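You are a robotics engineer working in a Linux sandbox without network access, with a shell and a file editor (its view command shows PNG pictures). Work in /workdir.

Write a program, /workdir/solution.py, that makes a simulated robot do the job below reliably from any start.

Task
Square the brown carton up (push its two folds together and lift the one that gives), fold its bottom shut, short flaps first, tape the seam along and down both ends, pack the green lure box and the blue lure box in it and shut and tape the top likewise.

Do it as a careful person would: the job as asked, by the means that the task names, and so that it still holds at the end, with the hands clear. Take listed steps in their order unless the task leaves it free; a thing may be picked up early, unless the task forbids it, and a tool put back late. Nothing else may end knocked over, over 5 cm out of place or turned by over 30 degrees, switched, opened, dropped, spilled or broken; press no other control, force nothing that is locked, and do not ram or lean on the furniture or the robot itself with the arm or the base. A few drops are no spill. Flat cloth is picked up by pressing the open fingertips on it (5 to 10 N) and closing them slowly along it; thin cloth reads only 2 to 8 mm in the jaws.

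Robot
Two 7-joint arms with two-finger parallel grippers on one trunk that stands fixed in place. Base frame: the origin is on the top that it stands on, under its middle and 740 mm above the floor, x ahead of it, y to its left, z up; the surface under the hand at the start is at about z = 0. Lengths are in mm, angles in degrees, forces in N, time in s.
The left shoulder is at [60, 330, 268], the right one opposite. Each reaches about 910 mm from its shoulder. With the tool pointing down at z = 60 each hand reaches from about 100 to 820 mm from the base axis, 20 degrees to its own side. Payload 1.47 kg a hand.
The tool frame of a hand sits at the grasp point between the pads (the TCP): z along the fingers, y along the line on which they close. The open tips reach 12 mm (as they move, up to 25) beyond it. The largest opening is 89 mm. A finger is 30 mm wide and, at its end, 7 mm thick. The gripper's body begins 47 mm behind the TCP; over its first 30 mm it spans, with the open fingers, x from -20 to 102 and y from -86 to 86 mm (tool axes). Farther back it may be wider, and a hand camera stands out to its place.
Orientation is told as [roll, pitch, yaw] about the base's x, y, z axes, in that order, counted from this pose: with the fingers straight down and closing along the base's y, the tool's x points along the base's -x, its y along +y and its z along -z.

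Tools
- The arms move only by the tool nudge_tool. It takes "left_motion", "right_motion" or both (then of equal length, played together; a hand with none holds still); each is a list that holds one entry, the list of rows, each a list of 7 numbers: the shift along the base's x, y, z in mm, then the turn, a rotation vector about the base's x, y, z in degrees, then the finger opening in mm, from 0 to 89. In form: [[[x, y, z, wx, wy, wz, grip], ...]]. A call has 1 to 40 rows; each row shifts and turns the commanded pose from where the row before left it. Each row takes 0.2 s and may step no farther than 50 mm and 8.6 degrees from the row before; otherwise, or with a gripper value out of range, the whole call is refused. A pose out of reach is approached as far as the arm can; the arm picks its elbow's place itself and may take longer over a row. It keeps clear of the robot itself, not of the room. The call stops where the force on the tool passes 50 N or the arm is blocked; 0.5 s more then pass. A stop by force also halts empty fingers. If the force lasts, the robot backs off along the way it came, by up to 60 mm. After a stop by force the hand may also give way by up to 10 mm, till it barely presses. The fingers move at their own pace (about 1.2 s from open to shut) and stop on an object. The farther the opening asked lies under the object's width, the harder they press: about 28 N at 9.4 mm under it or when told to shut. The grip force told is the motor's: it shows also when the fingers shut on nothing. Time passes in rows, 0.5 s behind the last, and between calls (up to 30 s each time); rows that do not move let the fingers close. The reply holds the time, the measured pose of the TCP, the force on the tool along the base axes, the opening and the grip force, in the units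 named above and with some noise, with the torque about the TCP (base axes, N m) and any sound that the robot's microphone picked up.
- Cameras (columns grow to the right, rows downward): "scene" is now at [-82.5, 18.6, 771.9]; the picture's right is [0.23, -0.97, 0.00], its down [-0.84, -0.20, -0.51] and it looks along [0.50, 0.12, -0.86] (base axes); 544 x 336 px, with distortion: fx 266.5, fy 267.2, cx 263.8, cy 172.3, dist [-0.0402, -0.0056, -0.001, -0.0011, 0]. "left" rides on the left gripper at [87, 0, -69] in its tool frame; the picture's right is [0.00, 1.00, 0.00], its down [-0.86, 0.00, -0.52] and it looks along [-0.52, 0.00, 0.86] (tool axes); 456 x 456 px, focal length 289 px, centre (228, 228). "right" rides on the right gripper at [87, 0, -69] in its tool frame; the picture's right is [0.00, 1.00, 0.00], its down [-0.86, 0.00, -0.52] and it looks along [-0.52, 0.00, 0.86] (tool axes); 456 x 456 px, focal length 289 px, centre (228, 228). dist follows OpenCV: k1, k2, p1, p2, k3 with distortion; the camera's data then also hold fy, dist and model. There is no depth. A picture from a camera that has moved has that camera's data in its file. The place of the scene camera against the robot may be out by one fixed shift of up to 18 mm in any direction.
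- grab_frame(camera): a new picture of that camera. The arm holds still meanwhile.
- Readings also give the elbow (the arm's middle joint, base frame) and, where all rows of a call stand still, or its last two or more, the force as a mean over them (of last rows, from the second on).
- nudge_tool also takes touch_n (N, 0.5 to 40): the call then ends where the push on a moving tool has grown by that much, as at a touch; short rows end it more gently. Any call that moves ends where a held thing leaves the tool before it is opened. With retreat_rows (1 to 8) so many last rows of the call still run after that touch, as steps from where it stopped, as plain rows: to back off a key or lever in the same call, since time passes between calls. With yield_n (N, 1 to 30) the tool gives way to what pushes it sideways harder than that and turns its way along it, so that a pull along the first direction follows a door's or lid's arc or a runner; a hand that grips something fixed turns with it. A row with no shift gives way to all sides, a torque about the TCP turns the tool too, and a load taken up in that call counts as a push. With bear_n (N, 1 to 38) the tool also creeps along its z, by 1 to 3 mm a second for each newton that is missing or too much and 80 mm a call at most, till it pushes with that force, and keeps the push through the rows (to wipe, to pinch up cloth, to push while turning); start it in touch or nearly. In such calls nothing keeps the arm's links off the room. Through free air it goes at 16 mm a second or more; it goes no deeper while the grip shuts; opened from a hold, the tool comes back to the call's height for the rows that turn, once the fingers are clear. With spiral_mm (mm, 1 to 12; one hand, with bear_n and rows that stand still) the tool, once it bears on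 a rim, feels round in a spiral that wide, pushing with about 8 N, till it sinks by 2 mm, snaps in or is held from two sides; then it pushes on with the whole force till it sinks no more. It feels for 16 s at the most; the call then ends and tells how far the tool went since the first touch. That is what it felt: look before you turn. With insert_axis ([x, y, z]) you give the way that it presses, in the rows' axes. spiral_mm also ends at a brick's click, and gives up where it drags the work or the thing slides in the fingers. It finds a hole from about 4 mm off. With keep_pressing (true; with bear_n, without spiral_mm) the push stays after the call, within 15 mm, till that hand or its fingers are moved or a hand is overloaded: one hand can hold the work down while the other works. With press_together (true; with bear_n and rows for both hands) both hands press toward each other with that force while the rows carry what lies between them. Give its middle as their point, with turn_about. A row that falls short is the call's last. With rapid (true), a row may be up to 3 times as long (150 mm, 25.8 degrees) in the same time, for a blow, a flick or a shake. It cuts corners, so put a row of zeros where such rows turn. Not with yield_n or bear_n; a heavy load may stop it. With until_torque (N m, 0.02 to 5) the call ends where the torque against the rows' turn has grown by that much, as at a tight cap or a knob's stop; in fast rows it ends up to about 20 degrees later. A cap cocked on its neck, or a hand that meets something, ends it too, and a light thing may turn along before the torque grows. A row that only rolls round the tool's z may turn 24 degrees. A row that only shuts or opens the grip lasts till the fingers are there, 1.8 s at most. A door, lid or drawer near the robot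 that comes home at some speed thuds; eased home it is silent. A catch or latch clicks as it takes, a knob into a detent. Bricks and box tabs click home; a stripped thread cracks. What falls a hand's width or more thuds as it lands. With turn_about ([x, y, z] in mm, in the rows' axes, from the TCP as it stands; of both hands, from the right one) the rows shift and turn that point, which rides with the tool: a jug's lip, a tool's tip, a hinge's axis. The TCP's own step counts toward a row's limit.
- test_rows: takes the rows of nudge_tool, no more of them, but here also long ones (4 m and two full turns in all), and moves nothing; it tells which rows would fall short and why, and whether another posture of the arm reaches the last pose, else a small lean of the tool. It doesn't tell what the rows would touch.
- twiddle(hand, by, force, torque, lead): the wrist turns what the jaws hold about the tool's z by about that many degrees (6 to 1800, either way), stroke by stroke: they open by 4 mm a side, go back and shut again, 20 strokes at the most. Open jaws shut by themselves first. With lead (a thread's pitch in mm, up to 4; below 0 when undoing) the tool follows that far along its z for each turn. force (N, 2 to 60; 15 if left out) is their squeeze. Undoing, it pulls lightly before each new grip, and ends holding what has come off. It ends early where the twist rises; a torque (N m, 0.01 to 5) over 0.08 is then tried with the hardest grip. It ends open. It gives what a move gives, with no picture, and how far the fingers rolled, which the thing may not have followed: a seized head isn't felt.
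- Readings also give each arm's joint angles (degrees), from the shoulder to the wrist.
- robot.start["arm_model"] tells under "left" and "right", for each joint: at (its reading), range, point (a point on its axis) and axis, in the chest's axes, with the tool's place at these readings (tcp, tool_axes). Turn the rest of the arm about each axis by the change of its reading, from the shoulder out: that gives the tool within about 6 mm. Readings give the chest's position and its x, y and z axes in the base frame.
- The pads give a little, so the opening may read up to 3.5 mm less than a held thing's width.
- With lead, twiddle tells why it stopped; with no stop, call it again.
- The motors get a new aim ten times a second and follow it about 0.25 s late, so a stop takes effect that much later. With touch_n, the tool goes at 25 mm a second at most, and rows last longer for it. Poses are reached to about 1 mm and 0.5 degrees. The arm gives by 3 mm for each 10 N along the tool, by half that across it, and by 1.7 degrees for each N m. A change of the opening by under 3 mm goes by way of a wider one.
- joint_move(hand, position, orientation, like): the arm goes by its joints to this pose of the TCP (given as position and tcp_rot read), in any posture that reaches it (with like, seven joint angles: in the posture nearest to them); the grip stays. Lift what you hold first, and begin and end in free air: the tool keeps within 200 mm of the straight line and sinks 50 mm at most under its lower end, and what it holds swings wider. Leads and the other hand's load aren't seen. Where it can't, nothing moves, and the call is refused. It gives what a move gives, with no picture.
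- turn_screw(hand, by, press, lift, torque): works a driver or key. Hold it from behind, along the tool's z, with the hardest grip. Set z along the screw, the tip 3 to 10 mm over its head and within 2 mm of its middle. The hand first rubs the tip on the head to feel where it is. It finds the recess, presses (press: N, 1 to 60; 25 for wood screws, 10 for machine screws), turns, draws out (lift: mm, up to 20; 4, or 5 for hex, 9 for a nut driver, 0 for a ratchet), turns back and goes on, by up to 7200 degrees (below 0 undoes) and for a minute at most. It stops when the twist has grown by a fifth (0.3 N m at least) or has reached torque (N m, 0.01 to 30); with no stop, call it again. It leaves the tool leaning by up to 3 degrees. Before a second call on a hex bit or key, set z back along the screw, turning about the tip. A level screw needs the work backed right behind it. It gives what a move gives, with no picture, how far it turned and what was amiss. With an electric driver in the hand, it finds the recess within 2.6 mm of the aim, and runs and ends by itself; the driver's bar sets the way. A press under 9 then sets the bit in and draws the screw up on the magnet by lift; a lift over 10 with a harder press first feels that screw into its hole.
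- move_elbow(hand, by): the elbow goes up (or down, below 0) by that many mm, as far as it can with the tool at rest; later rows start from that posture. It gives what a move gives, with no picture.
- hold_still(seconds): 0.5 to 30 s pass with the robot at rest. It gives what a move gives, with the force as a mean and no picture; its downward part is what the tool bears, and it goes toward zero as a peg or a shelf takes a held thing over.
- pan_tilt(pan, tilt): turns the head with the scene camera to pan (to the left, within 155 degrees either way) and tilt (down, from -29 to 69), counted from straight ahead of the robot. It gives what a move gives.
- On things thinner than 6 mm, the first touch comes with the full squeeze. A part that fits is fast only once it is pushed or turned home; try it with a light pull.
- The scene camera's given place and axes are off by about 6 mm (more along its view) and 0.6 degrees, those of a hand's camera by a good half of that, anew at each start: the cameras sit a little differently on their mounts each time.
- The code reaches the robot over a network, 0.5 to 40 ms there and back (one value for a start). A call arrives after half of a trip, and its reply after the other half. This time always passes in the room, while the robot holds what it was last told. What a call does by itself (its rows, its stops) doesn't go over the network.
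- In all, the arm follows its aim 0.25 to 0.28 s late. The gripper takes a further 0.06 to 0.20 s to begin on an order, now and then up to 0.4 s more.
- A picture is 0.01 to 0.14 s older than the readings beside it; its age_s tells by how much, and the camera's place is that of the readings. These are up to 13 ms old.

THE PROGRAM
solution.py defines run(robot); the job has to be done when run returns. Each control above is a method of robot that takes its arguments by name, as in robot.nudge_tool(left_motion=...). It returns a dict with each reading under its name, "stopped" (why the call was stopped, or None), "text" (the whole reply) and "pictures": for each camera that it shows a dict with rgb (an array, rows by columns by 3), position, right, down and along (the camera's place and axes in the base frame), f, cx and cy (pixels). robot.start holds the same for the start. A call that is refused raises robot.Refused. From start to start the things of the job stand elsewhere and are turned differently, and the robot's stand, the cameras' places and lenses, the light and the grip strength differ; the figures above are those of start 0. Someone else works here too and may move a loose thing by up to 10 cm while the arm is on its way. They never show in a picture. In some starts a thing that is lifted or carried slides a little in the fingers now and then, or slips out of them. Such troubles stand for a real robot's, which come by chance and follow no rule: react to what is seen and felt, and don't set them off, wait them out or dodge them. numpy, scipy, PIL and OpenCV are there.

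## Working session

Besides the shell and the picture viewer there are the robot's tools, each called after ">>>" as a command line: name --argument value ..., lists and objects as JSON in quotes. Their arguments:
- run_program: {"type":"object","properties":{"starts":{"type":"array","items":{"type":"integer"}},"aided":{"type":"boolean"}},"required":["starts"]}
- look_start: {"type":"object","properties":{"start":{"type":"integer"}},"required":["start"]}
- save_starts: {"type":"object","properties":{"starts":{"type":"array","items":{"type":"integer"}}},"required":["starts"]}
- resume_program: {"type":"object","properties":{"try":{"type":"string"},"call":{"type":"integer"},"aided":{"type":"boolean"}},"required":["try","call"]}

Start 0 reads:
time_s: 0.0
left_position: [429.4, 316.4, 275.2]
left_tcp_rot: [0.0, -0.1, 0.0]
left_wrist_force: [0.5, -0.6, 0.8]
left_moment: [-0.03, 0.02, 0.04]
left_width: 88.8
left_grip_force: 0.0
left_joint angles: [81.8, -51.4, -56.8, 126.7, -40.9, 88.3, -140.4]
left_elbow: [73.5, 544.6, 473.7]
right_position: [549.7, -330.3, 275.0]
right_tcp_rot: [0.0, -0.1, -0.1]
right_wrist_force: [-0.2, -0.1, -0.1]
right_moment: [0.02, 0.0, -0.03]
right_width: 88.8
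right_grip_force: 0.1
right_joint angles: [103.3, -33.8, -85.1, 104.5, -34.2, 80.6, -154.5]
right_elbow: [149.5, -471.7, 514.4]
chest position: [-0.0, -0.2, 267.8]
chest axes: [[1.0, 0.0, 0.0], [0.0, 1.0, 0.0], [0.0, 0.0, 1.0]]
head pan, tilt: [13.5, 59.2]
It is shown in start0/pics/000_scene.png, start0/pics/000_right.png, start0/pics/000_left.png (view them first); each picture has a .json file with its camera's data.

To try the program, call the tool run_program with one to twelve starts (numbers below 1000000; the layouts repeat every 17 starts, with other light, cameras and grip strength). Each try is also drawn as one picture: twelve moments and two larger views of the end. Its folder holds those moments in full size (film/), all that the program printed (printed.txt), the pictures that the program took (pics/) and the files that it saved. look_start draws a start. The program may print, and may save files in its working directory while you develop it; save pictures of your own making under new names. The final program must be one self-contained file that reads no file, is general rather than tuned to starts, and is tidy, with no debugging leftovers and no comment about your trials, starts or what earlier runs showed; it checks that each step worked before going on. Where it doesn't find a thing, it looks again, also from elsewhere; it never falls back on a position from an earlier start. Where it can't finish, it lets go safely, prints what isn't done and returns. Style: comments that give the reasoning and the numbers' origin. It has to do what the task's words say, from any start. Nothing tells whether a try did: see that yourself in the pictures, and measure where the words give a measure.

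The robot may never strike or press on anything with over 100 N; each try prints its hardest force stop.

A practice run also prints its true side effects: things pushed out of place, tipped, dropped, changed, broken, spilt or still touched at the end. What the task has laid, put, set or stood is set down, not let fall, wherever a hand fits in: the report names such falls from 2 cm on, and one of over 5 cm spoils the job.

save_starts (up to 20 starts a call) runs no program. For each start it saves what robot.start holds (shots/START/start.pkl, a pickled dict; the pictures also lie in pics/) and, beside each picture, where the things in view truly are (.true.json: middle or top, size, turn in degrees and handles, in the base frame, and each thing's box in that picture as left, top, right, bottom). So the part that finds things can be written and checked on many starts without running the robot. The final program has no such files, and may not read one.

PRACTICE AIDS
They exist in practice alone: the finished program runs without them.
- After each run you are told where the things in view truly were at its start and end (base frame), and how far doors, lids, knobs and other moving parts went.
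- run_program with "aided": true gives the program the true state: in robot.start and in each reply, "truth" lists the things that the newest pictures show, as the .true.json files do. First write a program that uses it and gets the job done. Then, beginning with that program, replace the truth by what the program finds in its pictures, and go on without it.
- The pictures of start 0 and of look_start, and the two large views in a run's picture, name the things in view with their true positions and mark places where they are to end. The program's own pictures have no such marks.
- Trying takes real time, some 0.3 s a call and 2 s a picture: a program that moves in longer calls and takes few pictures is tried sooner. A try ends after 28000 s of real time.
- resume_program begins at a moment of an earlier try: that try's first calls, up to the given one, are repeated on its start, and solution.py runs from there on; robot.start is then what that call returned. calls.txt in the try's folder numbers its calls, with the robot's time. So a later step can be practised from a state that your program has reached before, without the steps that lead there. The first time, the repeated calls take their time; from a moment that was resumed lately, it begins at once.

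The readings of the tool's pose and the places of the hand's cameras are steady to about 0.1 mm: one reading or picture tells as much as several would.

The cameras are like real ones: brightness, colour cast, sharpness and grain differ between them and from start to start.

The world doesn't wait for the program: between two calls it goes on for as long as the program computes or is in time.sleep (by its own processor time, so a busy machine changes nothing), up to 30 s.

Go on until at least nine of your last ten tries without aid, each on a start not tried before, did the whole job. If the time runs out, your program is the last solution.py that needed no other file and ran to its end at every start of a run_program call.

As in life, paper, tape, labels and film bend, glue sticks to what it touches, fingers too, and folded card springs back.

```bash
cd /workdir; ls -laR . | head -50; nproc; free -g; python3 -V
```

```text
.:
total 16
drwxr-xr-x  4 agent agent 4096 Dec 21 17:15 .
drwxr-xr-x 22 root  root  4096 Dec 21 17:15 ..
drwxr-xr-x  2 agent agent 4096 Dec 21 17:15 pics
drwxr-xr-x  3 agent agent 4096 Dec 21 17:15 start0

./pics:
total 8
drwxr-xr-x 2 agent agent 4096 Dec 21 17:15 .
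drwxr-xr-x 4 agent agent 4096 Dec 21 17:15 ..

./start0:
total 12
drwxr-xr-x 3 agent agent 4096 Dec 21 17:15 .
drwxr-xr-x 4 agent agent 4096 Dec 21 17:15 ..
drwxr-xr-x 2 agent agent 4096 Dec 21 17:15 pics

./start0/pics:
total 728
drwxr-xr-x 2 agent agent   4096 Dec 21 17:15 .
drwxr-xr-x 3 agent agent   4096 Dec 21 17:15 ..
-rw-r--r-- 1 agent agent    191 Jan  1  1970 000_left.json
-rw-r--r-- 1 agent agent 246902 Jan  1  1970 000_left.png
-rw-r--r-- 1 agent agent    194 Jan  1  1970 000_right.json
-rw-r--r-- 1 agent agent 229117 Jan  1  1970 000_right.png
-rw-r--r-- 1 agent agent    274 Jan  1  1970 000_scene.json
-rw-r--r-- 1 agent agent 243633 Jan  1  1970 000_scene.png
2
               total        used        free      shared  buff/cache   available
Mem:               3           0           3           0           0           3
Swap:              0           0           0
Python 3.13.15
```

View /workdir/start0/pics/000_scene.png

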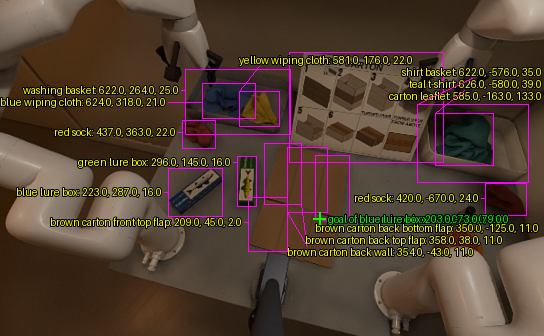

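View /workdir/start0/pics/000_right.png

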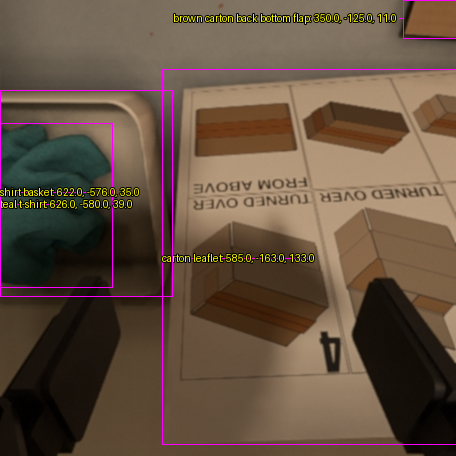

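View /workdir/start0/pics/000_left.png

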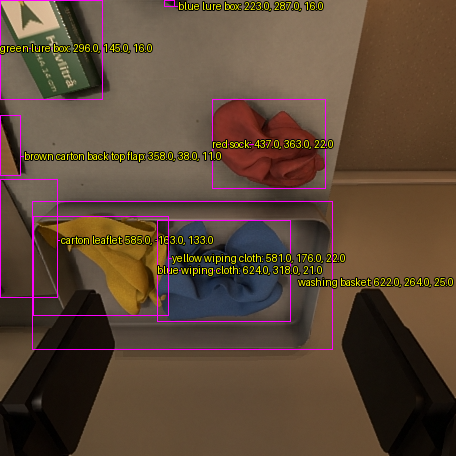

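>>> save_starts --starts '[0,1,2,3,4,5,6,7,8,9,10,11,12,13,14,15,16]'

```text
shots/0: start.pkl, pics/000_scene.true.json, pics/000_right.true.json, pics/000_left.true.json
shots/1: start.pkl, pics/000_scene.true.json, pics/000_right.true.json, pics/000_left.true.json
shots/2: start.pkl, pics/000_scene.true.json, pics/000_right.true.json, pics/000_left.true.json
shots/3: start.pkl, pics/000_scene.true.json, pics/000_right.true.json, pics/000_left.true.json
shots/4: start.pkl, pics/000_scene.true.json, pics/000_right.true.json, pics/000_left.true.json
shots/5: start.pkl, pics/000_scene.true.json, pics/000_right.true.json, pics/000_left.true.json
shots/6: start.pkl, pics/000_scene.true.json, pics/000_right.true.json, pics/000_left.true.json
shots/7: start.pkl, pics/000_scene.true.json, pics/000_right.true.json, pics/000_left.true.json
shots/8: start.pkl, pics/000_scene.true.json, pics/000_right.true.json, pics/000_left.true.json
shots/9: start.pkl, pics/000_scene.true.json, pics/000_right.true.json, pics/000_left.true.json
shots/10: start.pkl, pics/000_scene.true.json, pics/000_right.true.json, pics/000_left.true.json
shots/11: start.pkl, pics/000_scene.true.json, pics/000_right.true.json, pics/000_left.true.json
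shots/12: start.pkl, pics/000_scene.true.json, pics/000_right.true.json, pics/000_left.true.json
shots/13: start.pkl, pics/000_scene.true.json, pics/000_right.true.json, pics/000_left.true.json
shots/14: start.pkl, pics/000_scene.true.json, pics/000_right.true.json, pics/000_left.true.json
shots/15: start.pkl, pics/000_scene.true.json, pics/000_right.true.json, pics/000_left.true.json
shots/16: start.pkl, pics/000_scene.true.json, pics/000_right.true.json, pics/000_left.true.json
```

```bash
cd /workdir; cat start0/pics/*.json; ls -R shots | head -40; ls pics | head
```

```text
{"position": [344.2, 315.3, 344.7], "right": [0.0007, 1.0, 0.0015], "down": [0.8559, -0.0014, 0.5171], "along": [0.5171, 0.001, -0.8559], "f": 288.8, "cx": 228.0, "cy": 228.0, "age_s": 0.116}{"position": [463.0, -330.4, 344.4], "right": [0.0017, 1.0, 0.0006], "down": [0.8561, -0.0018, 0.5168], "along": [0.5168, -0.0003, -0.8561], "f": 288.8, "cx": 228.0, "cy": 228.0, "age_s": 0.132}{"position": [-82.5, 18.6, 771.9], "right": [0.2329, -0.9725, 0.0], "down": [-0.8356, -0.2001, -0.5116], "along": [0.4975, 0.1191, -0.8592], "f": 266.5, "cx": 263.8, "cy": 172.3, "fy": 267.2, "dist": [-0.0402, -0.0056, -0.001, -0.0011, 0], "model": "radial", "age_s": 0.105}shots:
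0
1
10
11
12
13
14
15
16
2
3
4
5
6
7
8
9

shots/0:
pics
start.pkl

shots/0/pics:
000_left.json
000_left.png
000_left.true.json
000_right.json
000_right.png
000_right.true.json
000_scene.json
000_scene.png
000_scene.true.json

shots/1:
pics
start.pkl

shots/1/pics:
000_left.json
```

```bash
cd /workdir; cat shots/0/pics/000_scene.true.json; echo; python3 -c "
import pickle
d=pickle.load(open('shots/0/start.pkl','rb'))
for k,v in d.items():
    if k=='pictures':
        for c,p in v.items(): print(c,{a:(b if a!='rgb' else b.shape) for a,b in p.items()})
    else: print(k,':',v)
"; python3 -c "import cv2,scipy,numpy,PIL;print(cv2.__version__,scipy.__version__,numpy.__version__,PIL.__version__)"; pip list 2>/dev/null
```

```text
{"time_s": 0.0, "things": [{"name": "green lure box", "centre": [296.0, 145.0, 16.0], "size": [165.0, 50.0, 32.0], "yaw": 12.0, "tilt": 0, "foot_top_z": [0.0, 32.0], "box": [237, 156, 256, 206]}, {"name": "brown carton inside", "top": [203.0, -73.0, 79.0], "size": [208.0, 138.0], "yaw": -3.0}, {"name": "blue lure box", "centre": [223.0, 287.0, 16.0], "size": [165.0, 50.0, 32.0], "yaw": 149.0, "tilt": 0, "foot_top_z": [0.0, 32.0], "box": [168, 168, 222, 216]}, {"name": "carton leaflet", "centre": [585.0, -163.0, 133.0], "size": [420.0, 193.0, 265.0], "yaw": -86.0, "tilt": 0, "foot_top_z": [0.0, 265.0], "box": [289, 52, 443, 162]}, {"name": "red sock", "centre": [437.0, 363.0, 22.0], "corners": [[386.0, 321.0, 30.0], [442.0, 303.0, 7.0], [483.0, 405.0, 10.0], [456.0, 429.0, 15.0]], "top_z": 60.0, "box": [182, 120, 215, 148]}, {"name": "blue wiping cloth", "centre": [624.0, 318.0, 21.0], "corners": [[526.0, 356.0, 5.0], [558.0, 242.0, 20.0], [711.0, 227.0, 16.0], [669.0, 384.0, 7.0]], "top_z": 57.0, "box": [202, 83, 255, 118]}, {"name": "yellow wiping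 cloth", "centre": [581.0, 176.0, 22.0], "corners": [[513.0, 231.0, 45.0], [518.0, 90.0, 47.0], [693.0, 177.0, 11.0], [671.0, 220.0, 15.0]], "top_z": 64.0, "box": [239, 91, 279, 126]}, {"name": "washing basket", "centre": [622.0, 264.0, 25.0], "size": [355.0, 232.0, 50.0], "yaw": -90.0, "tilt": 0, "foot_top_z": [0.0, 50.0], "box": [185, 69, 290, 134]}, {"name": "teal t-shirt", "centre": [626.0, -580.0, 39.0], "corners": [[522.0, -629.0, 19.0], [713.0, -653.0, 10.0], [698.0, -512.0, 6.0], [571.0, -479.0, 5.0]], "top_z": 125.0, "box": [435, 113, 493, 165]}, {"name": "shirt basket", "centre": [622.0, -576.0, 35.0], "size": [330.0, 232.0, 70.0], "yaw": -90.0, "tilt": 0, "foot_top_z": [0.0, 70.0], "box": [417, 104, 528, 182]}, {"name": "brown carton back bottom flap", "centre": [350.0, -125.0, 11.0], "handles": [[384.0, -156.0, 11.0]], "moves": "turns", "axis": [1.0, -0.05, 0.0], "pivot": [352.0, -87.0, 11.0], "now": 0.0, "shut_open": [90.0, 0.0], "box": [315, 155, 349, 218]}, {"name": "brown carton back top flap", "centre": [358.0, 38.0, 11.0], "handles": [[360.0, 67.0, 11.0]], "moves": "turns", "axis": [-1.0, 0.05, 0.0], "pivot": [356.0, 0.0, 11.0], "now": 0.0, "shut_open": [90.0, 0.0], "box": [264, 143, 301, 204]}, {"name": "brown carton back wall", "centre": [354.0, -43.0, 11.0], "moves": "turns", "axis": [-0.05, -1.0, 0.0], "pivot": [464.0, -49.0, 9.0], "now": 178.0, "shut_open": [90.0, 0.0], "box": [287, 147, 327, 212]}, {"name": "red sock", "centre": [420.0, -670.0, 24.0], "corners": [[373.0, -715.0, 44.0], [471.0, -694.0, 14.0], [476.0, -648.0, 17.0], [398.0, -622.0, 14.0]], "top_z": 61.0, "box": [485, 183, 526, 215]}, {"name": "brown carton front top flap", "centre": [209.0, 45.0, 2.0], "handles": [[210.0, 75.0, 2.0]], "moves": "turns", "axis": [1.0, -0.05, 0.0], "pivot":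 [207.0, 7.0, 2.0], "now": 0.0, "shut_open": [90.0, 0.0], "box": [248, 197, 287, 251]}]}
stopped : None
text : time_s: 0.0
left_position: [429.4, 316.4, 275.2]
left_tcp_rot: [0.0, -0.1, 0.0]
left_wrist_force: [0.5, -0.6, 0.8]
left_moment: [-0.03, 0.02, 0.04]
left_width: 88.8
left_grip_force: 0.0
left_joint angles: [81.8, -51.4, -56.8, 126.7, -40.9, 88.3, -140.4]
left_elbow: [73.5, 544.6, 473.7]
right_position: [549.7, -330.3, 275.0]
right_tcp_rot: [0.0, -0.1, -0.1]
right_wrist_force: [-0.2, -0.1, -0.1]
right_moment: [0.02, 0.0, -0.03]
right_width: 88.8
right_grip_force: 0.1
right_joint angles: [103.3, -33.8, -85.1, 104.5, -34.2, 80.6, -154.5]
right_elbow: [149.5, -471.7, 514.4]
chest position: [-0.0, -0.2, 267.8]
chest axes: [[1.0, 0.0, 0.0], [0.0, 1.0, 0.0], [0.0, 0.0, 1.0]]
head pan, tilt: [13.5, 59.2]
time_s : 0.0
left_position : [429.4, 316.4, 275.2]
left_tcp_rot : [0.0, -0.1, 0.0]
left_wrist_force : [0.5, -0.6, 0.8]
left_moment : [-0.03, 0.02, 0.04]
left_width : 88.8
left_grip_force : 0.0
left_joint angles : [81.8, -51.4, -56.8, 126.7, -40.9, 88.3, -140.4]
left_elbow : [73.5, 544.6, 473.7]
right_position : [549.7, -330.3, 275.0]
right_tcp_rot : [0.0, -0.1, -0.1]
right_wrist_force : [-0.2, -0.1, -0.1]
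right_moment : [0.02, 0.0, -0.03]
right_width : 88.8
right_grip_force : 0.1
right_joint angles : [103.3, -33.8, -85.1, 104.5, -34.2, 80.6, -154.5]
right_elbow : [149.5, -471.7, 514.4]
chest position : [-0.0, -0.2, 267.8]
chest axes : [[1.0, 0.0, 0.0], [0.0, 1.0, 0.0], [0.0, 0.0, 1.0]]
head pan, tilt : [13.5, 59.2]
scene {'position': array([-82.5,  18.6, 771.9]), 'right': array([ 0.2329, -0.9725,  0.    ]), 'down': array([-0.8356, -0.2001, -0.5116]), 'along': array([ 0.4975,  0.1191, -0.8592]), 'f': 266.5, 'cx': 263.8, 'cy': 172.3, 'fy': 267.2, 'dist': array([-0.0402, -0.0056, -0.001 , -0.0011,  0.    ]), 'model': 'radial', 'age_s': 0.105, 'rgb': (336, 544, 3)}
right {'position': array([ 463. , -330.4,  344.4]), 'right': array([1.7e-03, 1.0e+00, 6.0e-04]), 'down': array([ 0.8561, -0.0018,  0.5168]), 'along': array([ 5.168e-01, -3.000e-04, -8.561e-01]), 'f': 288.8, 'cx': 228.0, 'cy': 228.0, 'age_s': 0.132, 'rgb': (456, 456, 3)}
left {'position': array([344.2, 315.3, 344.7]), 'right': array([7.0e-04, 1.0e+00, 1.5e-03]), 'down': array([ 0.8559, -0.0014,  0.5171]), 'along': array([ 0.5171,  0.001 , -0.8559]), 'f': 288.8, 'cx': 228.0, 'cy': 228.0, 'age_s': 0.116, 'rgb': (456, 456, 3)}
arm_model : {'left': {'at': [81.76, -51.4, -56.77, 126.7, -40.93, 88.28, -140.37], 'range': [[-175.0, 175.0], [-116.0, 118.0], [-175.0, 175.0], [-3.0, 181.0], [-175.0, 175.0], [-95.0, 178.0], [-175.0, 175.0]], 'point': [[60.0, 330.0, 0.0], [60.0, 330.0, 0.0], [27.2, 556.6, 182.8], [73.2, 545.1, 205.3], [370.6, 364.8, 253.8], [370.6, 364.8, 253.8], [429.3, 316.4, 156.9]], 'axis': [[0.0, 0.0, -1.0], [0.9897, 0.1434, 0.0], [0.1121, -0.7734, -0.6239], [0.4675, 0.5951, -0.6537], [-0.7701, 0.6373, 0.0295], [0.6376, 0.7704, 0.0015], [-0.0014, -0.0007, 1.0]], 'slides': [False, False, False, False, False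, False, False], 'tcp': [429.5, 316.5, 7.1], 'tool_axes': [[-1.0, -0.0003, -0.0014], [-0.0003, 1.0, 0.0007], [0.0014, 0.0007, -1.0]]}, 'right': {'at': [103.27, -33.82, -85.1, 104.49, -34.22, 80.63, -154.51], 'range': [[-175.0, 175.0], [-116.0, 118.0], [-175.0, 175.0], [-3.0, 181.0], [-175.0, 175.0], [-95.0, 178.0], [-175.0, 175.0]], 'point': [[60.0, -330.0, 0.0], [60.0, -330.0, 0.0], [97.4, -488.7, 243.5], [147.5, -473.1, 246.0], [480.8, -362.8, 253.8], [480.8, -362.8, 253.8], [549.5, -330.2, 156.9]], 'axis': [[0.0, 0.0, 1.0], [-0.9733, -0.2295, 0.0], [0.1277, -0.5417, 0.8308], [-0.273, 0.7861, 0.5546], [0.8912, 0.4237, -0.1618], [-0.4295, 0.9031, -0.0005], [0.0011, -0.0001, -1.0]], 'slides': [False, False, False, False, False, False, False], 'tcp': [549.7, -330.2, 7.1], 'tool_axes': [[-1.0, 0.0009, -0.0011], [0.0009, 1.0, -0.0001], [0.0011, -0.0001, -1.0]]}}
4.12.0 1.16.1 2.3.5 12.3.0
```

```bash
cd /workdir; mkdir -p v; python3 -c "
import cv2,numpy as np
im=cv2.imread('shots/0/pics/000_scene.png')
im=cv2.resize(im,None,fx=3,fy=3,interpolation=cv2.INTER_CUBIC)
cv2.imwrite('v/s0.png',np.clip(im*1.5,0,255).astype(np.uint8))
ims=[cv2.imread(f'shots/{i}/pics/000_scene.png') for i in range(17)]
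ims.append(ims[0]*0)
for k in range(2):
    rows=[np.hstack(ims[k*9+r*3:k*9+r*3+3]) for r in range(3)]
    cv2.imwrite(f'v/all{k}.png',np.vstack(rows))
"
```

```text
(no output)
```

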